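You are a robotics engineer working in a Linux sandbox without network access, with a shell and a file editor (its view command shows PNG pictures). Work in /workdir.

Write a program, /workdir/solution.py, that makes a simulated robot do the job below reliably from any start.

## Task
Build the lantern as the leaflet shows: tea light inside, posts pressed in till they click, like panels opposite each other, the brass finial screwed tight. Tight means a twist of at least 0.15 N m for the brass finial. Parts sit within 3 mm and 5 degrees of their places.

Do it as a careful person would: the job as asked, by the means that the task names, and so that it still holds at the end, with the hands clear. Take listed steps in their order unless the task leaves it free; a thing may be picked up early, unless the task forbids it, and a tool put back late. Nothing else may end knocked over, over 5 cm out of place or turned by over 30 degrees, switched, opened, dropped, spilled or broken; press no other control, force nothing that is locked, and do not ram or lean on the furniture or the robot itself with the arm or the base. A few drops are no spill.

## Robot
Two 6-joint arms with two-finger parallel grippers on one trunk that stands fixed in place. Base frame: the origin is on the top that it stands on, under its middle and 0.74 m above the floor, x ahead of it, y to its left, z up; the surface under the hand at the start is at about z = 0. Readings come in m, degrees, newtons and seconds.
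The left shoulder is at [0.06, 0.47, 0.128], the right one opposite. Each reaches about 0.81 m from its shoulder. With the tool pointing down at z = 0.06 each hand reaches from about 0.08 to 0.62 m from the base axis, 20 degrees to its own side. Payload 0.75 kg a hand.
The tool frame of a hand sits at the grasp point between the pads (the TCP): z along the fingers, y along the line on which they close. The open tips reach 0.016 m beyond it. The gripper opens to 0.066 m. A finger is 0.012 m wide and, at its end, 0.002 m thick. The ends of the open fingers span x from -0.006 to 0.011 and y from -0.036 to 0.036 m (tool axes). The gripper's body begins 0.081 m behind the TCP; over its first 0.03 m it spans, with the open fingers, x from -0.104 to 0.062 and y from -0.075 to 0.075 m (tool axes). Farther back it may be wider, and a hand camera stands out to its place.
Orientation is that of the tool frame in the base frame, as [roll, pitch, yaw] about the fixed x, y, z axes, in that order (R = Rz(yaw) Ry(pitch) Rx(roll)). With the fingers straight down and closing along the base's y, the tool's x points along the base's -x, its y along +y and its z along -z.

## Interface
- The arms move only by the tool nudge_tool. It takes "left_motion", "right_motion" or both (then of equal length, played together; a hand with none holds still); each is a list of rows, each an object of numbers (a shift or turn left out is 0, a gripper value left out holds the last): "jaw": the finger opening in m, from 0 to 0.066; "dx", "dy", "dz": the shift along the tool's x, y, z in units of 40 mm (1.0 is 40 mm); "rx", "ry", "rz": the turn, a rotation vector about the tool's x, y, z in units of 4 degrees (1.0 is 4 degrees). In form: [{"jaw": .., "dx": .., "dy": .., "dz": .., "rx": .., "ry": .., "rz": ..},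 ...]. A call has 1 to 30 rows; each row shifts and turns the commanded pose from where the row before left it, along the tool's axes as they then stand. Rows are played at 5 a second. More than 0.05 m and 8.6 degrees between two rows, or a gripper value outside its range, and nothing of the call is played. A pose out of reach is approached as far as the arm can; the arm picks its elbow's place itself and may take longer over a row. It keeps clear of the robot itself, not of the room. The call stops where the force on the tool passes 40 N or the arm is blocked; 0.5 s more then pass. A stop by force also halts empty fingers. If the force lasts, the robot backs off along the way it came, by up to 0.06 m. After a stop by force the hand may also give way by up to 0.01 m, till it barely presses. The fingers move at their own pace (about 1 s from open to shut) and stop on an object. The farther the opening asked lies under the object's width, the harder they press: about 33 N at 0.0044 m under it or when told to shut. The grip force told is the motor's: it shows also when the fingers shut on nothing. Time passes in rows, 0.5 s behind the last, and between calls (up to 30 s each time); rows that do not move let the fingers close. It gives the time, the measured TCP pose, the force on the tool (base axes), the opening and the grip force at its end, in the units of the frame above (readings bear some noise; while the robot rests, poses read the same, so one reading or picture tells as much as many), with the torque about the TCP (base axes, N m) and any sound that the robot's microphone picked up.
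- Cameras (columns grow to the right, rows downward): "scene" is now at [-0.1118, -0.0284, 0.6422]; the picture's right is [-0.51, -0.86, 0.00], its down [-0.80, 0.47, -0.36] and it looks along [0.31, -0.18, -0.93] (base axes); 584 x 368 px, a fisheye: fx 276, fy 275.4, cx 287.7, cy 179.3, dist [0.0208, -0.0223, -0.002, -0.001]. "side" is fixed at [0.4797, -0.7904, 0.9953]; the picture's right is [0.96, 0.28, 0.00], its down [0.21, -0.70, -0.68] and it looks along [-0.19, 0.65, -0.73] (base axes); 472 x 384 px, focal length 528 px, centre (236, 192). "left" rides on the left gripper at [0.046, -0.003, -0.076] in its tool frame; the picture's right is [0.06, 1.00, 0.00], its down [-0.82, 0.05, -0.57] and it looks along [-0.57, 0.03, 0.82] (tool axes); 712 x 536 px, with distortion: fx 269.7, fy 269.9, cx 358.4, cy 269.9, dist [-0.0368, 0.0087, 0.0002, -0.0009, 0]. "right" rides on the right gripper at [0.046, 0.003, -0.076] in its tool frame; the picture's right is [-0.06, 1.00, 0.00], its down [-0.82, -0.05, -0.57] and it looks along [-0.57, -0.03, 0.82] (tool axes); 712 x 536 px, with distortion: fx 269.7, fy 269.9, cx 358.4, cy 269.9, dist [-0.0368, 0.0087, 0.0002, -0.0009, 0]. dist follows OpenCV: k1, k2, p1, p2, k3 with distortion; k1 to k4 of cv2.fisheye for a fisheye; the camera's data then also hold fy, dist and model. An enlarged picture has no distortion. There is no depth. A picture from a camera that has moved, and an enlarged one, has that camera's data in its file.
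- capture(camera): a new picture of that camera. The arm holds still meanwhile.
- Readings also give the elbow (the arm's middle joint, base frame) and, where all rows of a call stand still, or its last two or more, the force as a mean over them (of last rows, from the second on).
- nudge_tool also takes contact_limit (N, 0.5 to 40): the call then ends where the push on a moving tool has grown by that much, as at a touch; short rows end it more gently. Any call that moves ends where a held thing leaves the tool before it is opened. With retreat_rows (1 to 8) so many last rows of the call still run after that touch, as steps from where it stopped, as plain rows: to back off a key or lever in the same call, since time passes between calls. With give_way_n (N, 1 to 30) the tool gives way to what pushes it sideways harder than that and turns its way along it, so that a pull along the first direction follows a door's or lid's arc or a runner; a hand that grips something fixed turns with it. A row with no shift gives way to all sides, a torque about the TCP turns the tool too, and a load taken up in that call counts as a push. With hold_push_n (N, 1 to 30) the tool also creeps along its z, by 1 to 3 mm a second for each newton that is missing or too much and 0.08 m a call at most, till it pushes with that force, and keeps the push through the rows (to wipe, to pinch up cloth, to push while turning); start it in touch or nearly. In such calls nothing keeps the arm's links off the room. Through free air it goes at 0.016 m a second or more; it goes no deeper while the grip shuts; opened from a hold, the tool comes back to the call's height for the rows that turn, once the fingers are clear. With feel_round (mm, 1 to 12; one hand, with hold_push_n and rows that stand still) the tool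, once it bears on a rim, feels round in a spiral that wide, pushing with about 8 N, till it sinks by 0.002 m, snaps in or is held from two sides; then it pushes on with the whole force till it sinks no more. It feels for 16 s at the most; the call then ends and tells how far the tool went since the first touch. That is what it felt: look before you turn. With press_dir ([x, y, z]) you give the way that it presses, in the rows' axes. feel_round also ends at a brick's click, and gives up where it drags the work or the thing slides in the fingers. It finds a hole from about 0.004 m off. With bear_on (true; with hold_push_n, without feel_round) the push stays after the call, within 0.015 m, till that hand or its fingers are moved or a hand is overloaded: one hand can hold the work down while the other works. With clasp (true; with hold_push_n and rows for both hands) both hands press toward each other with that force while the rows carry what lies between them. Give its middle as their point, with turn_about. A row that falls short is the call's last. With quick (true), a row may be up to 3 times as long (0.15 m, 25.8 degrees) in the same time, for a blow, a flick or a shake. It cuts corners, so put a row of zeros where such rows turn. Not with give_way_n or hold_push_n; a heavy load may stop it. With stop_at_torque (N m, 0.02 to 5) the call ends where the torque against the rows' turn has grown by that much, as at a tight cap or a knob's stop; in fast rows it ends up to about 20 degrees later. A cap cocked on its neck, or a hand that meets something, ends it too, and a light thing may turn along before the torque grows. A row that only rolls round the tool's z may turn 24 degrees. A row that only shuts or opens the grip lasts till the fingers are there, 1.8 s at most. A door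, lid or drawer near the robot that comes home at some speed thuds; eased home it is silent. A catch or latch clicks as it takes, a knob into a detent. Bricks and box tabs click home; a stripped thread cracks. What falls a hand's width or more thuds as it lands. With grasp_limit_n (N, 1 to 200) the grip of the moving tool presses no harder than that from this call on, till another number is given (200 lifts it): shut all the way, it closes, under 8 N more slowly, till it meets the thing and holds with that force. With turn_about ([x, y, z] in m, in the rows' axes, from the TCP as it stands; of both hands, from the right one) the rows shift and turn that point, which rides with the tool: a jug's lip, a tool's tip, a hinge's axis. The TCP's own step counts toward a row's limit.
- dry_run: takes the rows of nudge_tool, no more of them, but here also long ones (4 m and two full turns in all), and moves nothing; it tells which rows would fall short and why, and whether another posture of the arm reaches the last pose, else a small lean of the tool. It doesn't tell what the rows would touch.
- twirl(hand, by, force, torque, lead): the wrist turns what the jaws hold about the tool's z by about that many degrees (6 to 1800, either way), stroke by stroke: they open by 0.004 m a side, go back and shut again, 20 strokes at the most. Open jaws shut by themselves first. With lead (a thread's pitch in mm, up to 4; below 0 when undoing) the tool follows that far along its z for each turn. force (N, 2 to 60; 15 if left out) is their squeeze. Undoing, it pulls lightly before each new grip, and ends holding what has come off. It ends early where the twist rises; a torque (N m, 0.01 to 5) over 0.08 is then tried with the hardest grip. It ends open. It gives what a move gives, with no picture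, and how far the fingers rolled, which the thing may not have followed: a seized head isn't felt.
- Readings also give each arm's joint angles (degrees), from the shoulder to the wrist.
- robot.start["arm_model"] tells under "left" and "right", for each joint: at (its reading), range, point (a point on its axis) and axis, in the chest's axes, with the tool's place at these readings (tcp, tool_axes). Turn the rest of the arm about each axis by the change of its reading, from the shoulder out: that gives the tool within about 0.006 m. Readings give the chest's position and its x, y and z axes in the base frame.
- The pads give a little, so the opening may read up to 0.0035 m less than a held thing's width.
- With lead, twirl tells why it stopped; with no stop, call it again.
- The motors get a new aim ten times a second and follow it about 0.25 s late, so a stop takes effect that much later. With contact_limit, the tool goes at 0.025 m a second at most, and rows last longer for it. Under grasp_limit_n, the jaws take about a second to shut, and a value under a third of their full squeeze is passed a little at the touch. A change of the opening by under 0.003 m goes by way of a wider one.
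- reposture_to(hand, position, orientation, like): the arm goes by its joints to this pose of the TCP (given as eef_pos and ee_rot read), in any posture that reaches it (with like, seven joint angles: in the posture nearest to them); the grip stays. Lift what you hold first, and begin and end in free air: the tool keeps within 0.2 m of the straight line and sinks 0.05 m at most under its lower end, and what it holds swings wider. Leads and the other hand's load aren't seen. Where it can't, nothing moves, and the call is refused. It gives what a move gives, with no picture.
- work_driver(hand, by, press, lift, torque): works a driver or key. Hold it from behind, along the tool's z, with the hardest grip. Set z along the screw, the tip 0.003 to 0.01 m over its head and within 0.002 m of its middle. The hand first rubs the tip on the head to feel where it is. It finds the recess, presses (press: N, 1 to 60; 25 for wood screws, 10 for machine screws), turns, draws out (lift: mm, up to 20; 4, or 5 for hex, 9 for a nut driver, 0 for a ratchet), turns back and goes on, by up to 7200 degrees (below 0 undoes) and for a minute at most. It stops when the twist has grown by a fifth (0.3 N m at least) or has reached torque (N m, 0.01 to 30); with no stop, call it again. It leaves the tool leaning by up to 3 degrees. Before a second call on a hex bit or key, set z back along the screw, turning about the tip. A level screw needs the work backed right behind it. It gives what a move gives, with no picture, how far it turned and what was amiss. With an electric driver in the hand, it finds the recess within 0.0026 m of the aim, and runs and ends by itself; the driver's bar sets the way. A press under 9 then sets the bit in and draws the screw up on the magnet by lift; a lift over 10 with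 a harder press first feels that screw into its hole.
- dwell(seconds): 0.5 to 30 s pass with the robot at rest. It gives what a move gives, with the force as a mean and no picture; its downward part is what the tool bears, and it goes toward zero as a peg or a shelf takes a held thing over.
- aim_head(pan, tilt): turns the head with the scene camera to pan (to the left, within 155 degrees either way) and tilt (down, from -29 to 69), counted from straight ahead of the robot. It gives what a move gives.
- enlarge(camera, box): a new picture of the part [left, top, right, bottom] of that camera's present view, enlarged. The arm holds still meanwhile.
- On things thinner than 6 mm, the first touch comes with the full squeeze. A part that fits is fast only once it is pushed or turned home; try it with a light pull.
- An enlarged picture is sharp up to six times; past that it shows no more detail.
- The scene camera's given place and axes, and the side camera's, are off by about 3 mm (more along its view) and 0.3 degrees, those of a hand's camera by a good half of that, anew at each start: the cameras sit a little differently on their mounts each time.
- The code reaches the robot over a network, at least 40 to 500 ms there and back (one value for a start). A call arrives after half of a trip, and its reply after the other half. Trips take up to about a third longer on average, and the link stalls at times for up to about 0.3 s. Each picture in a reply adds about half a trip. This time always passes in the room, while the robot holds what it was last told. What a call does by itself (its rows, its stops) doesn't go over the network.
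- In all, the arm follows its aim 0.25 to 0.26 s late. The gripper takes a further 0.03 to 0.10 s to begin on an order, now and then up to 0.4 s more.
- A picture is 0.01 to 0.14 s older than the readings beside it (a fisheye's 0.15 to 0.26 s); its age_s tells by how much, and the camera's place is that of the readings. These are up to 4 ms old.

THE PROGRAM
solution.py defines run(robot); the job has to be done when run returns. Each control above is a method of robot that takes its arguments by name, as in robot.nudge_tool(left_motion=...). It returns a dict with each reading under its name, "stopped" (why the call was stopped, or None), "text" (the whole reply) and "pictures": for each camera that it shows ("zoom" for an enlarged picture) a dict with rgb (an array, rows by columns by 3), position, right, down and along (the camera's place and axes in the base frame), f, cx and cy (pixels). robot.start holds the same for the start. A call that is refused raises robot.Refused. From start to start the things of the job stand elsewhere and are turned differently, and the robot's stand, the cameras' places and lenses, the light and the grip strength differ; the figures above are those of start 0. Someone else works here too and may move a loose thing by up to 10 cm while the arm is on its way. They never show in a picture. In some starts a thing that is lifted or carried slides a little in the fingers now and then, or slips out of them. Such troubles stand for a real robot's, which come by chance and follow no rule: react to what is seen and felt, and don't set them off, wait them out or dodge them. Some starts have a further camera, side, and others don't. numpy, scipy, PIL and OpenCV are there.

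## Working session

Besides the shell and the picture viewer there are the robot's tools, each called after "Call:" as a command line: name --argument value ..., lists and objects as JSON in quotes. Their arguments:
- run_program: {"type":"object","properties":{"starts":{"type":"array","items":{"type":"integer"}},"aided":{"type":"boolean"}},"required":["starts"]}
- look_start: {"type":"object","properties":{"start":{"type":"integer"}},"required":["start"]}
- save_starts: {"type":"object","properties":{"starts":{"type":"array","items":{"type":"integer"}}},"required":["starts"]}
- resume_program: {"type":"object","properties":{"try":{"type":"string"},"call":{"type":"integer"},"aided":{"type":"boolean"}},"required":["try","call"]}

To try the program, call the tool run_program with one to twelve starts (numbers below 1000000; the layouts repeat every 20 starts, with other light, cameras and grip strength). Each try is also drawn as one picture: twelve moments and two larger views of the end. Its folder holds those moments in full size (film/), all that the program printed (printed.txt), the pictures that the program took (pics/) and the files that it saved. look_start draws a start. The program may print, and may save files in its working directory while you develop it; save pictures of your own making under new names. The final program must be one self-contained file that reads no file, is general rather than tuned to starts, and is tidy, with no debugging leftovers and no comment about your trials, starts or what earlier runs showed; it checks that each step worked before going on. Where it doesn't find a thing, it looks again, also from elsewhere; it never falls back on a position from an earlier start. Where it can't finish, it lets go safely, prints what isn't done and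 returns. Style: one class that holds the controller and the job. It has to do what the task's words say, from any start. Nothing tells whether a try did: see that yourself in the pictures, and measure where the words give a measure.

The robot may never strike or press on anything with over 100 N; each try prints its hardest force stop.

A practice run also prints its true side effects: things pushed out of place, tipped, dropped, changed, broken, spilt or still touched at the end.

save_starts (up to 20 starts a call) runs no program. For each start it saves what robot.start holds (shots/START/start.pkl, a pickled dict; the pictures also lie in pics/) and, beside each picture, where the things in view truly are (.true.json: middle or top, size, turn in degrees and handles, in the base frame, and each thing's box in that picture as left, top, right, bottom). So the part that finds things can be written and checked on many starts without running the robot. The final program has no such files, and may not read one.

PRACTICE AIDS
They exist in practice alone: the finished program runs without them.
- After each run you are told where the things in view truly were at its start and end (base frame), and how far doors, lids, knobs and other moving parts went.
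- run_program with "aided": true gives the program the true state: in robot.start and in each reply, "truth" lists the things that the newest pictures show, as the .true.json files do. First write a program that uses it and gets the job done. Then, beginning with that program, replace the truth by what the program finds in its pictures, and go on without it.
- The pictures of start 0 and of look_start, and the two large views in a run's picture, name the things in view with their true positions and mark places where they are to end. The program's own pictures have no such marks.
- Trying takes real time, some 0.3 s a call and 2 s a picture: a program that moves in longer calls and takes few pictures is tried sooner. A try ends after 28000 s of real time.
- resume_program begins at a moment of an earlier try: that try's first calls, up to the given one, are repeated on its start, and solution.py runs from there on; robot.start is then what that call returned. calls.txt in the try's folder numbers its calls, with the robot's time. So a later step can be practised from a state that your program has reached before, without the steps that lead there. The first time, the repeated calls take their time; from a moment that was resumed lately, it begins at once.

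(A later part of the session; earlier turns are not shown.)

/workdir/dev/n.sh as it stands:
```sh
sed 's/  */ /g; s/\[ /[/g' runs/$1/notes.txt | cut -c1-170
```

```bash
cd /workdir; sh dev/n.sh 018_start1 | grep -v -e ' near ' -e checkpoint -e '^left' -e '^right' -e '^chest' -e '^head' | cut -c1-150; for s in 3 12; do echo; sh dev/n.sh 018_start$s | grep -e TRY | awk '{print $4,$5,$NF}' | uniq -c | tr '\n' ';';  sh dev/n.sh 018_start$s | sed -n '/TRY finial/,$p' | grep -v -e '^chest' -e '^head' -e elbow -e angles; done
```

```text
[5 8s] fit base [0. 0.3 9. 0. 0. -0. ] d [0. 0.3 -0. 0. 0. -0. ] 0.44 505
[5 8s] stand [-215.8 -3.9 0. 0. 0. 0.1]
[19 52s] PLAN tea light right [94.4 -115.8 41.5 180. 15. 115. ] 0.4
[21 61s] fit tea light [95.2 -116.8 9. -0. 0.2 -64.8] d [0.2 0.2 -0. 0.2 0.1 0.2] 0.34 144
[24 68s] gripped [0.5 0.5 -0. -0.2 -0. 0.1] 0.0358
[28 77s] fit tea light [0.1 1.6 38.9 0.5 2.5 75.1] d [-0.1 0.9 -0.8 -1.8 1.3 0.1] 0.36 127
[28 77s] fit base [0.3 0.5 8.9 -0. 0. -0.1] d [0.2 0.2 -0.1 -0. 0. -0. ] 0.36 553
[32 87s] TRY tea light 0.01 [-0.7 -0. 12.7 0. 0. 0.1] [1.6 0.9 8.1 0.5 -0.2 -0.1] [0.2, 1.7, 4.7] blocked
[36 95s] TRY tea light 0.01 [-1.2 0.3 12.6 0.1 0.2 -0. ] [0.1 1.2 7.8 0.3 -0.1 0. ] [-0.8, 1.0, 3.4] IN
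[37 96s] down [0.8 1.1 2.2 0.3 -0.1 -0.1] [-0.3, 1.6, 5.2] 
[38 97s] pressed 4 [0.4 -0.7 0.6 0. 0. -0.2] [-1.6, -0.7, 1.1] 
[41 103s] PLAN post 4 right [-50. 166.4 92.9 -180. 30. -90. ] 1.2
[43 108s] fit post 4 [-50.3 170.4 8.9 -0.4 -0.1 0.2] d [-0.3 0.4 -0.1 -0.4 -0.1 0.2] 0.38 180
[46 114s] gripped [0.9 2.1 -0.2 0.5 -0.3 -0.3] 0.0151
[50 122s] fit post 4 [48.8 -45.6 49.4 1.1 0.8 -1. ] d [-1.6 -0.6 -0. -0.2 1. -0.5] 0.31 400
[50 122s] fit base [0.1 0.4 8.9 -0. 0. 0. ] d [-0.2 -0.1 -0. -0. -0. 0.1] 0.37 742
[54 132s] TRY post 4 0.01 [-0.8 -0.5 11.3 0.1 0.1 -0.1] [-0. 0.1 6.5 0.1 0.1 0. ] [-0.2, 1.0, 5.0] IN
[55 133s] down [-0.1 0.2 1.2 0.2 0.2 -0.2] [0.2, 0.1, 7.4] 
[56 134s] HEARD snap
[56 134s] pressed 6 [-0.3 0. 0. 0.1 0.2 -0.2] [-0.6, -1.4, 3.8] snap
[59 139s] PLAN post 2 left [-52.1 225. 74.8 180. 20. 180. ] 0.4
[62 152s] fit post 2 [-50.2 225.8 9. -0.1 -0.1 -0.1] d [-0.2 0.8 -0. -0.1 -0.1 -0.1] 0.35 181
[65 158s] gripped [1.7 -0.3 -0.4 -0.2 -0.3 0.4] 0.0152
[69 167s] fit post 2 [-46.8 -48.2 38.3 -0. 0.4 -90.7] d [0.4 0.8 -0.5 0.2 0.1 -0.2] 0.41 131
[69 167s] fit base [0.1 0.3 9. -0. 0. -0. ] d [0. -0. 0.1 -0. 0. -0.1] 0.37 426
[74 179s] TRY post 2 0.01 [0.2 0.3 10.9 -0. -0.1 0.1] [-1. -0.3 9.2 -0. 0. -0.1] [-0.1, -1.4, 3.9] blocked
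[76 183s] TRY post 2 0.01 [0.5 -0.1 11.3 0.1 -0.2 -0. ] [-0.7 -0.1 10.2 -0. -0. -0.3] [0.9, -0.6, 3.5] blocked
[79 188s] TRY post 2 0.01 [0.1 -0. 11.8 0.1 -0.2 0.2] [-0.5 -1.1 10.7 -0.1 -0. -0.1] [0.3, -1.8, 3.6] blocked
[82 190s] fit post 2 [-48.9 -46.4 32.6 0. 0.5 -90.3] d [0.1 -0.3 -0.2 -0. -0. -0.1] 0.41 123
[82 190s] fit base [-0. 0.3 9. -0. 0. 0. ] d [-0.1 0. 0.1 -0. 0. 0. ] 0.39 387
[85 198s] TRY post 2 0.01 [0.8 0.6 12.8 -0. 0.1 0.1] [-0.6 -0.6 9.6 -0.2 -0.2 -0.2] [0.6, -1.7, 4.8] blocked
[89 206s] TRY post 2 0.01 [0.6 0.5 11. -0. -0.1 0.1] [0.1 -0.1 9. -0.2 -0.2 -0. ] [0.2, -2.6, 4.0] blocked
[94 216s] TRY post 2 0.01 [2.3 -0.7 14. -0.1 -0.2 0.2] [-0.2 -0.6 6.5 -0.2 -0.1 0. ] [0.8, -2.7, 3.8] IN
[95 217s] HEARD snap
[95 217s] down [-0.1 -1.2 0.5 -0.3 -0.1 0. ] [1.2, -2.3, 8.0] snap
[98 222s] PLAN post 1 left [5. 227.1 74.8 180. 20. 90. ] 0.3
[100 229s] fit post 1 [5.1 225.3 9. -0.3 -0. -0. ] d [0.1 0.3 -0. -0.3 -0. -0. ] 0.38 181
[104 237s] gripped [-0.6 -0.8 -0.1 -0.2 0.1 -0.2] 0.015
[108 247s] fit post 1 [51.2 49.8 41.6 0.2 -0.3 0.8] d [0.9 0.7 0.8 -0.2 -0.1 0.3] 0.3 327
[108 247s] fit base [0. 0.2 9. -0. 0. 0. ] d [0. -0.1 0. 0. -0. 0. ] 0.31 1329
[113 260s] TRY post 1 0.01 [-0.9 0.5 10.9 0.2 0.1 0. ] [0.1 -1.4 9.8 -0.2 -0.2 -0.3] [2.2, -0.1, 10.8] blocked
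[118 270s] TRY post 1 0.01 [0.1 1.9 11.4 0.2 0.1 0.2] [0.3 -0.7 7. 0. -0.1 -0. ] [0.6, -0.4, 3.1] IN
[119 271s] down [0.4 -0.7 1.8 -0.1 -0.2 -0.1] [0.1, 0.3, 7.4] 
[120 272s] HEARD snap
[120 272s] pressed 6 [0.5 -0.4 0.9 -0.1 -0.2 -0.2] [0.4, 1.0, 5.8] snap
[123 277s] PLAN post 3 left [5. 172.1 74.8 180. 20. 90. ] 0.2
[125 282s] fit post 3 [5. 170.2 9. -0.2 0. 0.2] d [0. 0.2 -0. -0.2 0. 0.2] 0.39 180
[128 288s] gripped [0. -0.9 -1.1 0. -0. -0.1] 0.0153
[132 293s] fit post 3 [-46.8 49.1 40.4 -0.4 -0. -0.3] d [-0.4 -0.4 0.6 -0.9 0.4 -0.2] 0.25 300
[132 293s] fit base [0.2 0. 9.1 -0. 0. -0.1] d [0.1 -0.2 0. 0. 0. -0.1] 0.3 1318
[137 306s] TRY post 3 0.01 [1.2 -0.1 11.3 -0.1 -0.2 0.3] [-0.4 -0.5 7.3 0. -0.1 0.1] [1.2, -1.7, 4.1] IN
[138 308s] HEARD snap
[138 308s] down [-0.7 0.2 0.9 0. -0.1 0. ] [-0.3, 0.4, 5.9] snap
[141 312s] PLAN tree panel 1 left [-57. -200. 110.4 180. 40. 90. ] 2.5
[143 319s] fit tree panel 1 [-56.1 -205. 9. -1.5 -0.1 90.2] d [0.9 0. 0. 0.1 -1.5 0.2] 0.43 135
[146 324s] gripped [1.2 -1. -0.8 0.1 -0.2 0.2] 0.0017
[151 338s] fit tree panel 1 [-7.7 49.2 159.5 0.3 -1.7 -178.8] d [-2.2 1.7 1. 0.6 1.4 1. ] 0.37 147
[151 338s] fit base [0.1 0.2 9.1 -0. -0. -0.2] d [-0.1 0.1 0. 0. -0. -0.1] 0.32 1439
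[156 350s] TRY tree panel 1 0.114 [0.9 -0.3 117.5 -0.3 0.1 0.1] [-0.3 -0.4 108.9 -0.2 0.1 -0. ] [0.3, -2.8, 3.1] IN
[157 352s] HEARD pop
[161 360s] TRY tree panel 1 0.106 [0.9 -0.2 109.6 -0.2 0.1 0.3] [-0.4 -0.6 103.2 -0.1 0. -0.1] [0.6, -2.0, 4.9] IN
[162 367s] HEARD pop
[162 367s] down [-1.3 -1.3 1.3 -0.2 -0.6 -0.2] [-1.1, -0.8, 7.8] pop
[163 368s] pressed 4 [-1.4 -0.8 1. -0. -0.2 -0.3] [-1.0, 2.0, 7.6] 
[166 372s] PLAN tree panel 2 right [47. -204. 73. -180. 0. -90.] 0.3
[169 384s] fit tree panel 2 [47.4 -205. 9. -1.5 -0.1 89.9] d [0.4 0. 0. 0.1 -1.5 -0.1] 0.36 113
[172 390s] gripped [2.3 -0.8 -0.5 0.1 -0.2 -0.5] 0.0018
[176 399s] fit tree panel 2 [-3.7 -44.6 149.4 -0.1 -0.2 0.2] d [-1.4 0.2 -0.3 0.3 -0.1 -0.3] 0.39 226
[176 399s] fit base [-0.1 0.2 9.1 0. -0.1 -0.1] d [-0.2 0.1 0. 0. -0. 0.1] 0.27 1993
[179 407s] TRY tree panel 2 0.114 [-0.3 -0. 116. -0.4 -0.1 0. ] [0.4 -0.5 111.3 0.2 0. -0.3] [3.5, 13.7, 4.3] IN
[180 409s] HEARD pop
[182 413s] HEARD pop
[182 413s] TRY tree panel 2 0.106 [-0.9 0. 108.4 0.1 0.2 0.1] [1.8 -0.5 102. 0. -0.2 -0.1] [4.0, 9.8, 3.1] IN
[183 420s] down [1.4 0.5 3.9 0.5 -0.1 -0.3] [0.0, 1.0, 3.7] 
[184 421s] pressed 4 [1.1 0. 2.3 0.3 -0. -0.3] [-1.9, -4.2, 0.3] 
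[187 426s] PLAN sunburst panel 1 right [-5. -205.6 84.1 -180. 10. -90. ] 0.3
[189 432s] fit sunburst panel 1 [-3.7 -205.2 9. -2.1 -0.2 90.5] d [1.3 -0.2 0. 0.2 -2.1 0.5] 0.44 112
[192 438s] gripped [1.2 0.1 0.6 0.3 -0.2 -0. ] 0.0018
[196 447s] fit sunburst panel 1 [47.3 2.3 158.6 -0.2 0.3 90.2] d [-0.3 -0.2 -0.1 -0.4 0. -0.2] 0.46 226
[196 447s] fit base [0.3 -0.1 9.1 0. -0.1 -0.1] d [0.4 -0.3 -0. 0. -0. 0. ] 0.27 1752
[201 460s] TRY sunburst panel 1 0.114 [0.4 0.4 121.6 0.5 -0.3 -0.1] [0.3 0.4 110. 0.2 -0. 0. ] [4.5, 12.8, 4.8] IN
[205 468s] TRY sunburst panel 1 0.106 [-0.4 0.7 107.5 0.1 -0. 0. ] [0.8 0.5 103. 0.1 0.1 -0. ] [3.9, 10.0, 4.0] IN
[206 474s] down [1. -0.7 1.1 0.4 0.1 -0.2] [0.0, 1.3, 4.1] 
[207 475s] pressed 4 [0.9 -0.7 0.2 0.2 0.2 -0.1] [-4.6, -8.9, 1.0] 
[210 480s] PLAN sunburst panel 2 right [99. -204. 73. -180. 0. -90.] 0.3
[212 484s] fit sunburst panel 2 [98.4 -205.3 9. -1.3 -0.5 89.9] d [-0.6 -0.3 -0. 0.5 -1.3 -0.1] 0.3 113
[215 491s] gripped [2.8 -1.1 0.4 0.3 -0.1 -0.5] 0.0023
[219 500s] fit sunburst panel 2 [-49. 0.8 155.9 -0.6 0.5 90.2] d [-0.2 -0.8 -0.2 -0.4 -0.1 -0.2] 0.4 185
[219 500s] fit base [0.2 -0.2 9.1 0.1 -0.1 -0.4] d [-0.1 -0.1 0. 0. -0. -0.3] 0.26 1652
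[223 510s] TRY sunburst panel 2 0.114 [0. 0. 114.7 -0.2 0.1 -0.1] [0.2 0.2 110.2 0.1 0. -0.1] [3.6, 17.4, 4.0] IN
[225 514s] TRY sunburst panel 2 0.106 [0. -0.3 108.7 0. -0.1 0.2] [0.1 0.3 101.9 0.1 0.1 -0.2] [3.2, 16.9, 2.9] IN
[226 521s] down [0.6 0.2 4.3 0.9 -0. -0.3] [-0.4, 1.1, 3.5] 
[227 522s] pressed 4 [0.3 -1.3 2.3 0.2 0.1 -0.3] [-1.7, -5.6, 0.7] 
[230 527s] PLAN roof left [130.6 239.9 38. -180. 15. -175. ] 0.1
[233 539s] fit roof [132.3 241. 8.9 -0.2 -0. -84.6] d [0.3 1. -0.6 -0.1 0.2 0.4] 0.33 303
[236 546s] gripped [1.4 0.7 -1. 0. -0.2 0.2] 0.0555
[240 555s] fit roof [-0.9 0.3 155.6 -0.3 0.7 178.7] d [0.3 0.9 -0.3 0.2 -0. -0.1] 0.37 465
[240 555s] fit base [-2.8 0.1 9.1 0. -0.1 -0.4] d [-3. 0.3 -0. -0. -0. -0. ] 0.24 441
[242 562s] HEARD snap, snap
[242 562s] TRY roof 0.008 [0.8 0.2 10.7 0.2 -0.4 0. ] [-0.3 -2.8 8.9 -0.6 -0.2 0.1] [2.1, -5.7, 9.4] blocked
[243 564s] HEARD pop, snap
[244 566s] HEARD snap
[244 566s] TRY roof 0.008 [0.4 -0.4 9.4 -0.1 0. 0. ] [-0.4 -1.1 8.3 -0.3 -0.2 -0.1] [2.5, -7.9, 11.4] blocked
[248 573s] HEARD pop
[248 573s] TRY roof 0.008 [0.5 -0.2 9.5 0.2 0. 0. ] [0.3 -1.9 8.3 -0.3 -0.1 -0. ] [4.0, -8.0, 8.9] blocked
[249 575s] HEARD pop
[251 575s] fit roof [-3.8 1.3 146.4 -0.9 -0.2 179.5] d [0.1 -0.1 0.3 0.3 0.2 0. ] 0.37 462
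[251 575s] fit base [-1.8 0.2 9.1 0. -0.1 -0.2] d [1. 0.1 -0. -0. 0. 0.3] 0.24 433
[253 582s] HEARD pop
[254 583s] HEARD snap
[254 583s] TRY roof 0.008 [0.1 0.5 9.7 0.1 -0.1 0.2] [-0.1 -0.4 8.5 -0.2 -0.2 0.1] [3.2, -7.5, 8.7] blocked
[257 589s] HEARD pop
[257 589s] TRY roof 0.008 [0.3 0.3 10.3 0. -0.1 -0.1] [0.5 0.3 5.7 -0.1 -0.2 -0. ] [1.6, -5.3, 3.4] IN
[258 591s] down [-0.5 -0.2 3.6 -0.3 0. -0.1] [0.5, -1.9, 3.0] 
[259 592s] pressed 4 [-1. 0.9 0.4 0.2 0.2 -0. ] [-1.7, 3.8, -0.6] 
[262 597s] PLAN copper step left [168.3 47.3 28. 180. 0. 46. ] 1.2
[264 603s] fit copper step [169.7 48.8 8.7 0.1 0.1 -44.4] d [0.7 0.8 -0.3 0.2 -0. -0.4] 0.45 108
[267 610s] gripped [-0.2 -0.8 0.1 -0. -0.1 -0.3] 0.0409
[271 618s] fit copper step [-5.4 -1. 210.3 0.5 -1.3 0.3] d [0.7 0. -0.3 1.1 -0.6 0.6] 0.4 148
[271 618s] fit roof [-0.6 0.7 136.6 0. -0.1 -0.2] d [1.3 0.7 -0.5 -0. 0. -0. ] 0.41 439
[275 627s] TRY copper step 0.035 [1. 0.5 36.3 0.2 0.2 0.2] [0.2 0.4 30. -0.3 0. 0.2] [5.6, -17.6, 5.4] IN
[277 631s] TRY copper step 0.023 [0.7 -0.1 24.2 -0.4 0.1 0.2] [-0.2 0.5 19.3 -0. -0.2 -0.2] [5.6, -16.6, 5.2] IN
[278 633s] down [-0.1 -0.3 -0. -0.1 -0.3 -0.2] [4.6, -16.5, 5.0] 
[279 635s] pressed 4 [-0.2 -0.2 -0. -0.1 -0.3 -0.3] [3.5, -9.8, 2.8] 
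[282 640s] PLAN black step left [39.1 135.2 28.5 180. -15. -75. ] 2.3
[285 654s] fit black step [40.3 132.6 9.3 -0.2 0.1 15.3] d [0.3 0.6 0.3 -0.2 0. 0.3] 0.47 128
[289 663s] gripped [-0.6 0.9 -1.4 0.3 -0. -0. ] 0.0267
[295 682s] fit black step [2.5 3.6 205.4 -0.2 -0.2 90.3] d [1.1 0.1 0.4 -0.1 0.1 -0. ] 0.46 123
[295 682s] fit roof [-0.1 0.7 136.7 0. -0.1 -0.2] d [0.5 0. 0.1 -0. 0. -0.1] 0.47 353
[297 688s] TRY black step 0.023 [1.3 0.1 25.3 -0.1 0.1 0.2] [-0.8 -0.4 18.7 0.1 0.1 0. ] [2.2, -12.3, 4.9] IN
[299 692s] TRY black step 0.011 [0.4 -0. 12.6 0.1 0.2 0.1] [-0.2 -0.8 7. 0.1 -0.3 -0.1] [2.7, -11.9, 4.7] IN
[300 694s] down [0.2 -1.2 0.6 -0.2 -0.5 -0.1] [3.3, -13.5, 7.4] 
[301 695s] pressed 4 [0. -1. 0.6 -0.2 -0.5 -0.1] [2.1, -5.2, 5.0] 
[304 700s] PLAN finial left [96. 105.3 28. -180. 0. -162. ] 0.7
[307 712s] fit finial [95.5 105.6 9. -0.1 -0.1 3.1] d [0.5 0.6 -0. -0.1 -0.1 0.1] 0.24 160
[310 718s] gripped [0. -0.5 -0.5 0.1 0.1 -0.3] 0.0221
[314 726s] fit finial [-1.2 2.5 205.9 -0.3 -0.8 -60.3] d [-0.4 1. 0.7 -0.6 0.3 -0. ] 0.26 185
[314 726s] fit roof [-0.7 0.5 136.6 0. -0. -0.3] d [-0.6 -0.2 -0.1 -0. 0. -0.1] 0.38 530
[319 738s] TRY finial 0.011 [0. 0.2 10.8 0.3 -0. 0.1] [-0.5 -1.1 6.6 -0.3 0.1 0.1] [6.2, -17.8, 5.7] IN
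[320 753s] STOP twirl it has come off its thread and is still held
[320 753s] clock: 753.3
fingers rolled: 103.0
strokes: 3
stopped: it has come off its thread and is still held

      6 tea light blocked;      1 tea light IN;      4 post 4 blocked;      1 post 4 IN;      2 post 3 blocked;      1 post 3 IN;      6 post 2 blocked;      1 post 2 IN;      1 post 1 IN;      4 tree panel IN;      4 sunburst panel IN;      1 roof 0.008 IN;      1 copper step IN;      3 copper step blocked;      1 copper step IN;      1 black step IN;      1 black step blocked;      1 black step IN;      1 finial 0.011 IN;[389 829s] TRY finial 0.011 [-0.6 0.9 11.8 -0.1 -0.1 0.1] [-0.8 0.3 6.1 -0.4 -0. 0.1] [6.3, 13.4, 4.0] IN
[389 829s] checkpoint 0
[390 873s] STOP twirl the arm has no room for the strokes
[390 873s] clock: 873.1
left_eef_pos: [0.2803, 0.4486, 0.2717]
left_ee_rot: [-177.8, 2.0, 171.9]
left_wrist_force: [-0.2, 0.3, 0.1]
left_wrist_torque: [-0.03, 0.01, -0.02]
left_width: 0.058
left_grip_force: 0.0
right_eef_pos: [0.265, -0.0408, 0.2038]
right_ee_rot: [179.9, -1.9, 69.3]
right_wrist_force: [-0.1, 1.3, -0.2]
right_wrist_torque: [-0.11, 0.01, 0.15]
right_width: 0.0226
right_grip_force: 12.9
fingers rolled: 119.0
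strokes: 6
stopped: the arm has no room for the strokes

      1 tea light IN;      1 post 1 IN;      2 post 2 blocked;      1 post 2 IN;      1 post 4 IN;      1 post 3 blocked;      1 post 3 IN;      4 tree panel IN;      4 sunburst panel IN;      1 roof 0.008 IN;      2 copper step IN;      2 black step IN;      1 finial 0.011 IN;[291 595s] TRY finial 0.011 [0.9 -0.3 11.1 0. 0.3 0.1] [-1. -0.7 8.3 -0.2 -0. -0.2] [6.1, -13.6, 4.6] IN
[291 595s] checkpoint 0
[292 600s] STOP twirl it has come off its thread and is still held
[292 600s] HEARD pop, pop
[292 600s] clock: 600.5
left_eef_pos: [0.213, 0.0539, 0.2106]
left_ee_rot: [179.0, -0.2, -38.0]
left_wrist_force: [4.2, -8.4, 2.6]
left_wrist_torque: [0.12, -0.03, 0.1]
left_width: 0.0232
left_grip_force: 20.0
right_eef_pos: [0.2797, -0.4536, 0.2761]
right_ee_rot: [-176.6, 0.9, -171.5]
right_wrist_force: [0.5, 0.3, 1.0]
right_wrist_torque: [-0.02, 0.0, 0.02]
right_width: 0.0578
right_grip_force: 0.1
heard: pop, pop
fingers rolled: 130.0
strokes: 2
stopped: it has come off its thread and is still held
```

View /workdir/runs/018_start1/film.png

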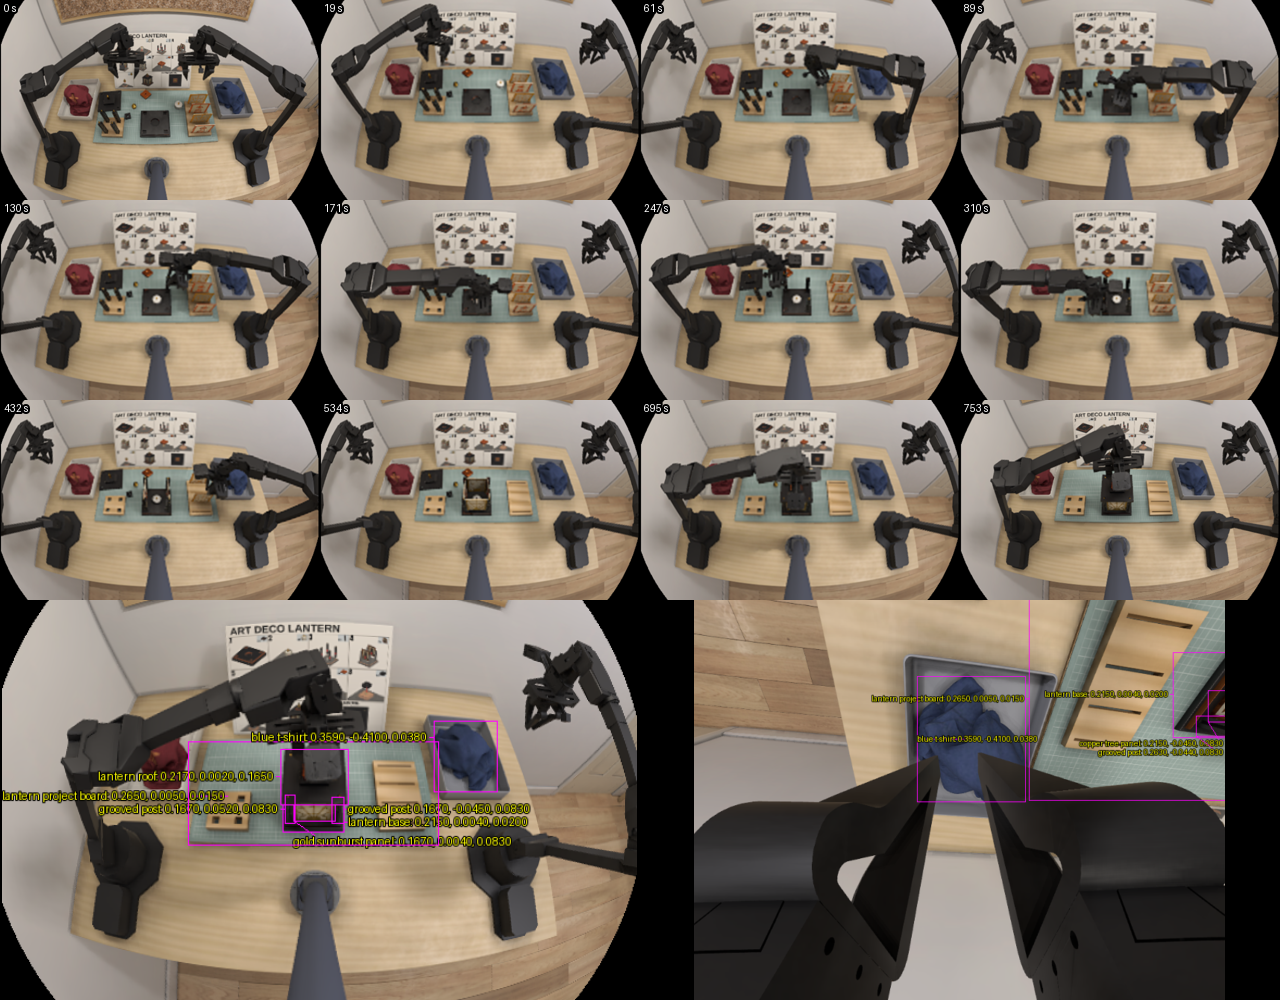

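```bash
cd /workdir; for s in 3 12; do sh dev/n.sh 018_start$s | grep -e HEARD -e PLAN | cut -c1-42 | sed 's/ \[.*//' | tr '\n' ';'; echo; done; python3 - <<'E'
import pickle,numpy as np
for s in (1,3,12):
    L=pickle.load(open(f'runs/018_start{s}/log.pkl','rb')); last=None
    for e in L:
        t=e['r'].get('truth')
        if s==1 and t and e['name']=='enlarge' and e['kw']['camera']=='scene' and e['n']>120:
            P=[(q['centre'],q.get('tilt')) for q in t if 'post' in q['name']]
            print(e['n'],P)
    for e in L[-2:]:
        r=e['r']; print(s,e['name'],r['left_joint angles'],r['right_joint angles'],[l for l in r['text'].split('\n') if 'allow' in l])
print([q for q in t if 'post' in q['name']][:1])
E
```

```text
[19 52s] PLAN tea light right;[65 139s] PLAN post 4 right;[101 207s] HEARD snap;[104 212s] PLAN post 3 right;[123 253s] HEARD snap;[126 258s] PLAN post 2 left;[171 352s] HEARD snap;[174 357s] PLAN post 1 left;[189 386s] HEARD snap;[192 391s] PLAN tree panel 1 right;[209 433s] HEARD pop;[211 441s] HEARD pop;[215 447s] PLAN tree panel 2 right;[236 498s] HEARD pop, pop;[240 504s] PLAN sunburst panel 1 right;[261 553s] PLAN sunburst panel 2 right;[282 601s] PLAN roof left;[298 641s] HEARD snap;[305 652s] PLAN copper step left;[347 736s] PLAN black step right;[375 800s] PLAN finial right;
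[19 48s] PLAN tea light left;[40 88s] PLAN post 1 left;[56 123s] HEARD snap;[59 127s] PLAN post 2 left;[81 169s] HEARD snap;[84 173s] PLAN post 4 left;[100 203s] HEARD snap;[103 207s] PLAN post 3 left;[120 236s] HEARD snap;[123 240s] PLAN tree panel 1 left;[137 269s] HEARD pop;[138 271s] HEARD pop;[144 284s] PLAN tree panel 2 right;[159 317s] HEARD pop;[161 325s] HEARD pop;[165 330s] PLAN sunburst panel 1 right;[189 380s] PLAN sunburst panel 2 right;[210 422s] PLAN roof left;[225 458s] HEARD snap;[226 459s] HEARD pop;[230 464s] PLAN copper step right;[242 497s] HEARD snap, snap;[253 514s] PLAN black step left;[275 556s] PLAN finial left;[292 600s] HEARD pop, pop;
132 [([0.263, -0.043, 0.083], 0), ([0.168, 0.054, 0.102], 0), ([0.167, -0.043, 0.083], 0), ([0.263, 0.053, 0.083], 0)]
151 [([0.263, -0.043, 0.083], 0), ([0.167, 0.053, 0.083], 0), ([0.167, -0.043, 0.083], 0), ([0.263, 0.053, 0.083], 0)]
176 [([0.263, -0.044, 0.083], 0), ([0.167, 0.053, 0.083], 0), ([0.167, -0.043, 0.083], 0), ([0.263, 0.052, 0.084], 0)]
196 [([0.263, -0.044, 0.083], 0), ([0.167, 0.053, 0.083], 0), ([0.167, -0.043, 0.083], 0), ([0.263, 0.052, 0.084], 0)]
219 [([0.263, -0.044, 0.083], 0), ([0.167, 0.053, 0.083], 0), ([0.167, -0.043, 0.083], 0), ([0.264, 0.053, 0.084], 0)]
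240 [([0.263, -0.044, 0.083], 0), ([0.167, 0.053, 0.083], 0), ([0.167, -0.044, 0.084], 0), ([0.264, 0.053, 0.084], 0)]
251 [([0.263, -0.044, 0.083], 0), ([0.167, 0.053, 0.083], 0), ([0.167, -0.043, 0.083], 0), ([0.263, 0.052, 0.083], 0)]
271 [([0.263, -0.044, 0.083], 0), ([0.167, 0.053, 0.083], 0), ([0.167, -0.043, 0.083], 0), ([0.263, 0.052, 0.083], 0)]
295 [([0.263, -0.044, 0.083], 0), ([0.167, 0.053, 0.083], 0), ([0.167, -0.043, 0.083], 0), ([0.263, 0.052, 0.083], 0)]
314 [([0.263, -0.044, 0.083], 0), ([0.167, 0.053, 0.083], 0), ([0.167, -0.044, 0.083], 0), ([0.263, 0.052, 0.083], 0)]
1 nudge_tool [72.5, 27.8, 0.0, 54.1, -0.3, 95.6, 28.3] [4.2, -28.3, 0.0, 107.7, 2.9, 98.0, -5.5] ["left joints allow a turn about the tool's z of: [200.0, -140.0]"]
1 twirl [72.8, 27.4, 0.0, 54.9, -0.6, 94.7, -99.4] [4.2, -28.3, 0.0, 107.7, 2.9, 98.0, -5.5] []
3 nudge_tool [3.4, -26.6, 0.0, 107.4, 2.4, 97.5, -4.4] [65.0, 22.8, 0.0, 62.5, -0.5, 93.2, 6.7] ["right joints allow a turn about the tool's z of: [160.0, -180.0]"]
3 twirl [3.4, -26.6, 0.0, 107.4, 2.4, 97.5, -4.4] [64.5, 22.5, 0.0, 63.6, 0.0, 92.0, 175.1] []
12 nudge_tool [69.3, 16.4, 0.0, 71.4, 1.1, 91.6, -19.0] [7.3, -26.1, 0.0, 106.2, -3.4, 99.1, -1.8] ["left joints allow a turn about the tool's z of: [150.0, -190.0]"]
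12 twirl [69.5, 16.3, 0.0, 71.6, 0.7, 91.4, -148.5] [7.3, -26.1, 0.0, 106.2, -3.4, 99.1, -1.8] []
[{'name': 'grooved post', 'centre': [0.263, 0.103, 0.083], 'size': [0.016, 0.016, 0.124], 'yaw': 180.0, 'tilt': 0, 'foot_top_z': [0.021, 0.145]}]
```

```bash
cd /workdir; ls; wc -l src/*.py dev/*.py; cat src/a_geom.py
```

```text
__pycache__
dev
out
pics
runs
shots
solution.py
src
start0
   261 src/a_geom.py
   260 src/b_vision.py
   383 src/c_arm.py
   125 src/d_plan.py
   131 src/f_job.py
    27 dev/devtail.py
    22 dev/dv.py
    18 dev/e1.py
    14 dev/e10.py
    17 dev/e11.py
    40 dev/e2.py
    34 dev/e3.py
    44 dev/e4.py
    31 dev/e5.py
    21 dev/e6.py
    18 dev/e7.py
    23 dev/e8.py
    39 dev/e9.py
    27 dev/geo.py
    40 dev/k1.py
    11 dev/k10.py
    17 dev/k11.py
    25 dev/k12.py
     7 dev/k13.py
    13 dev/k14.py
     6 dev/k15.py
     8 dev/k16.py
     6 dev/k17.py
     5 dev/k18.py
    28 dev/k19.py
    52 dev/k2.py
    25 dev/k20.py
    10 dev/k3.py
    24 dev/k4.py
    14 dev/k5.py
    10 dev/k6.py
    19 dev/k7.py
    18 dev/k8.py
    27 dev/k9.py
    17 dev/kin.py
    20 dev/lay.py
     9 dev/lg.py
    91 dev/loc.py
    17 dev/m1.py
    29 dev/m2.py
    30 dev/m3.py
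    11 dev/m4.py
    21 dev/m5.py
    14 dev/m6.py
    13 dev/m7.py
    59 dev/meas.py
    31 dev/mock.py
    15 dev/ov.py
    34 dev/p1.py
    14 dev/t1.py
    15 dev/t2.py
    15 dev/t3.py
    11 dev/t4.py
    14 dev/truth.py
    40 dev/xlib.py
  2420 total
"""Builds the art deco lantern of the leaflet with two arms.

All places are kept in the board's frame: its origin lies on the table under the middle of the
lantern, its axes run along the grid that is printed on the mat.  That grid tells where each camera
truly is, and so also how the arms' readings err.  Parts are found by fitting the edges of their
known shapes to the pictures.  Lengths are in metres and angles in degrees, unless said otherwise.
"""
from types import SimpleNamespace

import cv2
import numpy as np
from scipy.spatial.transform import Rotation

MM = 0.001
DEG = np.pi / 180
UP = np.array([0.0, 0.0, 1.0])
HANDS = ("left", "right")
CORNERS = ((1, -1), (-1, -1), (1, 1), (-1, 1))


# ---------------------------------------------------------------------------- poses

def pose(at=(0, 0, 0), turn=(0, 0, 0)):
    """The pose with this origin, turned by this rotation vector."""
    result = np.eye(4)
    result[:3, :3] = cv2.Rodrigues(np.array(turn, float) * DEG)[0]
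    result[:3, 3] = at
    return result


def inverse(frame):
    result = np.eye(4)
    result[:3, :3] = frame[:3, :3].T
    result[:3, 3] = -frame[:3, 3] @ frame[:3, :3]
    return result


def carry(frame, points):
    """Points given in a frame, in the axes in which the frame is given."""
    return np.asarray(points) @ frame[:3, :3].T + frame[:3, 3]


def gap(start, end):
    """Shift and turn (radians) from one pose to another, along the outer axes."""
    turn = Rotation.from_matrix(end[:3, :3] @ start[:3, :3].T).as_rotvec()
    return np.r_[end[:3, 3] - start[:3, 3], turn]


def moved(frame, step):
    """The pose after a step as gap() gives it."""
    result = pose(turn=np.asarray(step[3:]) / DEG) @ frame
    result[:3, 3] = frame[:3, 3] + step[:3]
    return result


def raised(frame, height):
    return pose(UP * height) @ frame


def turned(frame, turns):
    """The frame turned about its own z in so many even steps."""
    return [frame @ pose(turn=(0, 0, yaw)) for yaw in np.arange(turns) * 360 / turns]


def yaw_of(frame):
    return np.arctan2(frame[1, 0] - frame[0, 1], frame[0, 0] + frame[1, 1]) / DEG


def lean_of(frame):
    return np.arccos(np.clip(frame[2, 2], -1, 1)) / DEG


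def unit(vectors):
    return vectors / (np.linalg.norm(vectors, axis=-1, keepdims=True) + 1e-12)


# ---------------------------------------------------------------------------- shapes, drawn in mm

def ring(z, width, sides=4, at=(0, 0), depth=None):
    angles = (np.arange(sides) + 0.5) * 2 * np.pi / sides
    radius = 0.5 / np.cos(np.pi / sides)
    return np.c_[at[0] + width * radius * np.cos(angles),
                 at[1] + (depth or width) * radius * np.sin(angles), np.full(sides, z)] * MM


def loft(low, high):
    """The convex solid between two rings.  Its edges hold both ends and both faces' normals."""
    def ahead(points):
        return np.roll(points, -1, 0)
    sides = unit(np.cross(ahead(low) - low, high - low))
    top = np.tile(unit(np.cross(high[1] - high[0], high[2] - high[1])), (len(low), 1))
    normals = np.r_[sides, top[:1], -top[:1]]
    corners = np.r_[low, high]
    edges = np.r_[np.stack([low, ahead(low), sides, -top], 1), np.stack([high, ahead(high), sides, top], 1),
                  np.stack([low, high, sides, np.roll(sides, 1, 0)], 1)]
    return SimpleNamespace(corners=corners, edges=edges,
                           planes=np.c_[normals, -(corners @ normals.T).max(0)])


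def prism(low, high, width, sides=4, at=(0, 0), top=None):
    return loft(ring(low, width, sides, at), ring(high, top or width, sides, at))


def block(xs, ys, zs):
    return loft(*[ring(z, xs[1] - xs[0], 4, (np.mean(xs), np.mean(ys)), ys[1] - ys[0]) for z in zs])


def marks(points, normal=UP, closed=True):
    """Lines that show on a face, such as the rim of a hole."""
    normals = np.tile(normal, (len(points), 1))
    return np.stack([points, np.roll(points, -1, 0), normals, normals], 1)[:None if closed else -1]


def along_edges(edges, spacing):
    """Evenly spread points on edges, and the edge of each."""
    counts = np.maximum(np.linalg.norm(edges[:, 1] - edges[:, 0], axis=1) / spacing, 1).astype(int)
    shares = np.concatenate([(np.arange(count) + 0.5) / count for count in counts])
    edges = np.repeat(edges, counts, 0)
    return edges[:, 0] + shares[:, None] * (edges[:, 1] - edges[:, 0]), edges


def shape(solids, lines=(), spacing=2, dark=False, **facts):
    """A thing made of convex solids: points on its edges for the cameras, and a skin for clearances."""
    outline = np.concatenate([solid.edges for solid in solids])
    points, edges = along_edges(np.concatenate([outline, *lines]), spacing * MM)
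    corners = np.concatenate([solid.corners for solid in solids])
    skin = np.r_[corners, along_edges(outline, 0.011)[0]]
    skin = skin[np.unique(np.round(skin / 0.004), axis=0, return_index=True)[1]]
    return SimpleNamespace(solids=solids, points=points, tangents=unit(edges[:, 1] - edges[:, 0]),
                           faces=edges[:, 2:], corners=corners, skin=skin, dark=np.full(len(points), dark), **facts)


def joined(form, other, seat):
    """A shape with another one fixed to it."""
    added = dict(points=carry(seat, other.points), corners=carry(seat, other.corners), skin=carry(seat, other.skin),
                 tangents=other.tangents @ seat[:3, :3].T, faces=other.faces @ seat[:3, :3].T, dark=other.dark)
    return SimpleNamespace(**{**vars(form), "solids": form.solids + placed(other.solids, seat),
                              **{key: np.concatenate([getattr(form, key), more]) for key, more in added.items()}})


def placed(solids, frame):
    back = inverse(frame)
    return [SimpleNamespace(corners=carry(frame, solid.corners), planes=solid.planes @ back) for solid in solids]


def distances(points, solids):
    """How far each point lies outside each solid (below zero inside it)."""
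    planes = np.concatenate([solid.planes for solid in solids])
    starts = np.cumsum([0] + [len(solid.planes) for solid in solids[:-1]])
    return np.maximum.reduceat(points @ planes[:, :3].T + planes[:, 3], starts, 1)


def in_sight(points, eye, solids):
    """Which points no solid hides from the eye."""
    if not solids or not len(points):
        return np.ones(len(points), bool)
    planes = np.concatenate([solid.planes for solid in solids])
    starts = np.cumsum([0] + [len(solid.planes) for solid in solids[:-1]])
    here = points @ planes[:, :3].T + planes[:, 3] + 0.15 * MM
    slope = planes[:, :3] @ eye + planes[:, 3] - here
    cross = -here / np.where(abs(slope) < 1e-9, 1e-9, slope)
    enter = np.maximum.reduceat(np.where(slope < 0, np.maximum(cross, 0), 0), starts, 1)
    leave = np.minimum.reduceat(np.where(slope < 0, 1, np.minimum(cross, 1)), starts, 1)
    return (enter >= leave).all(1)


def groove_lines():
    lines = []
    for yaw in (0, 90, 180, 270):
        side = pose(turn=(0, 0, yaw))
        lines += [marks(carry(side, np.array([[8, y, 10], [8, y, 116]]) * MM), side[:3, 0], False) for y in (-2, 2)]
    return lines


def finger(opening, side):
    """The two solids of one finger in the tool's frame."""
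    inner = opening / MM / 2
    rings = [ring(z, width, 4, (x, side * (inner + near + thick / 2)), thick) for z, width, x, near, thick in
             ((-80, 60, 0, 6, 24), (-35, 41, 0, 3, 22), (16, 12, 2, 0, 3))]
    return [loft(rings[0], rings[1]), loft(rings[1], rings[2])]


# ---------------------------------------------------------------------------- the kit and the robot

MAT = 9 * MM
PITCH = np.array([0.00998, 0.01])
GRID_START = np.array([0.0001, 0.005])
SOCKET = 48
SOCKETS = [(x * SOCKET, y * SOCKET) for x, y in CORNERS]

LOW_TILTS = (15, 30, 0, 42, -15, -30, 7, 22, 36, -7, -22)

# width: between the fingers; turns: how many ways round it looks the same; grips: the fingers' tilt and the height of
# their tips on it (mm), best first; lift: how far it is raised from where it stands; rims: how high above its seat it
# may catch on something on the way down; force: what presses it home (N)
PANEL = shape([block((-43.5, 43.5), (-1.5, 1.5), (0, 104))], spacing=3, width=0.003, turns=2,
              grips=[(10, 58), (20, 70), (0, 48), (30, 78), (-10, 58), (40, 84), (-20, 70), (50, 86), (-30, 78), (-42, 84)],
              lift=0.032, rims=[0.114, 0.106], force=5)
SHAPES = {
    "base": shape([prism(0, 11.7, 135.6), prism(11.7, 22.2, 124)],
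                  [marks(ring(22.2, 40.2, 24))] + [marks(ring(22.2, 16.8, 4, at)) for at in SOCKETS], 3, True, turns=4),
    "tea light": shape([prism(0, 23.8, 37.7, 24), prism(23.8, 40, 9, 8, top=3)], [marks(ring(23.8, 30, 24))],
                       width=0.038, turns=24, grips=[(tilt, 15) for tilt in LOW_TILTS], lift=0.02, rims=[0.010], force=4),
    "post": shape([prism(0, 116, 16), prism(116, 121, 6.2, 12), prism(121, 124, 6.2, 12, top=2.5)], groove_lines(), 3, True,
                  width=0.016, turns=4, grips=[(tilt, height) for height in (48, 66) for tilt in (30, 20, 40, 8, -15, -30)],
                  lift=0.032, rims=[0.010], force=15),
    "tree panel": PANEL,
    "sunburst panel": PANEL,
    "roof": shape([prism(0, 8.1, 124), prism(8.1, 22, 55.6), prism(22, 45, 7.7), prism(45, 57, 5.8, 12)],
                  [marks(ring(8.1, 7.5, 12, at)) for at in SOCKETS], 3, True,
                  width=0.056, turns=4, grips=[(tilt, 11) for tilt in LOW_TILTS], lift=0.02, rims=[0.008], force=6),
    "copper step": shape([prism(0, 12, 41.7)], [marks(ring(12, 9))], width=0.042, turns=4,
                         grips=[(tilt, 3) for tilt in LOW_TILTS], lift=0.02, rims=[0.035, 0.023], force=4),
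    "black step": shape([prism(0, 12, 27.8)], [marks(ring(12, 9))], 1.5, True, width=0.028, turns=4,
                        grips=[(tilt, 3) for tilt in LOW_TILTS], lift=0.02, rims=[0.023, 0.011], force=4),
    "finial": shape([prism(0, 14.5, 23, 12), prism(14.5, 21.5, 15, 12), prism(21.5, 27.5, 8.8, 12),
                     prism(27.5, 36, 8.8, 12, top=1.5)], width=0.023, turns=24,
                    grips=[(tilt, 3) for tilt in sorted(LOW_TILTS, key=abs)], lift=0.02, rims=[0.011], force=4),
}

# The leaflet's steps, each with the seat of its part in the frame of the base
STEPS = [(kind, pose(np.array(at) * MM, (0, 0, yaw))) for kind, at, yaw in (
    ("tea light", (0, 0, 12), 0), *[("post", (x, y, 12), 0) for x, y in SOCKETS],
    ("tree panel", (0, SOCKET, 22), 0), ("tree panel", (0, -SOCKET, 22), 0),
    ("sunburst panel", (SOCKET, 0, 22), 90), ("sunburst panel", (-SOCKET, 0, 22), 90),
    ("roof", (0, 0, 128), 0), ("copper step", (0, 0, 150), 0), ("black step", (0, 0, 162), 0), ("finial", (0, 0, 174), 0))]

BOARD = block((-100, 200), (-295, 295), (0, 9))
BOARD_SIDES = block((-100, 200), (-295, 295), (-900, 900))
HOLDER = block((-72, 27), (149, 246), (9, 29))
RACK = block((-72, 114), (-259, -151), (9, 29))
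TABLE = block((-900, 900), (-900, 900), (-50, 0))
LEAFLET = loft(ring(0, 215, 4, (318, 8), 450), ring(270, 110, 4, (370, 8), 450))
TRAYS = [block((3, 265), sorted((side * 317, side * 520)), (0, 55)) for side in (1, -1)]
SHIRTS = [loft(ring(55, 220, 4, (135, y), 170), ring(125, 110, 4, (135, y), 80)) for y in (420, -420)]
SURROUNDINGS = [LEAFLET] + TRAYS + SHIRTS

PAD = np.array([0.001, 0.0, 0.009])
LENS = block((40, 61), (-9, 9), (-90, -70))
PALM = [block((-32, 31), (-76, 76), (-104, -80)), block((-33, 28), (-26, 26), (-215, -104)),
        block((-104, -33), (-28, 28), (-136, -92))]
FINGER_SKIN = np.minimum(shape(finger(0, 1)).skin, [1, 1, 0.014])
PALM_SKIN = shape(PALM + [LENS]).skin
MAST = [prism(0, 30, 124, 8), prism(30, 600, 70, 8)]
PEDESTAL = prism(0, 170, 190, 8)

LYING = 45


def floor_at(points):
    """The height of the mat or the table under points."""
    return MAT * (distances(np.reshape(points, (-1, 3)), [BOARD_SIDES]).reshape(np.shape(points)[:-1]) < 0)


def resting(form, spot, yaw, lean):
    """The pose of a shape that leans toward a bearing, with its middle over a spot and its lowest point on the floor."""
    frame = pose(turn=(0, 0, yaw)) @ pose(turn=(0, lean, 0))
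    corners = carry(frame, form.corners)
    frame[:3, 3] = spot - carry(frame, UP * 0.4 * form.corners[:, 2].max())
    frame[2, 3] = -(corners[:, 2] - floor_at(corners + frame[:3, 3])).min()
    return frame
```

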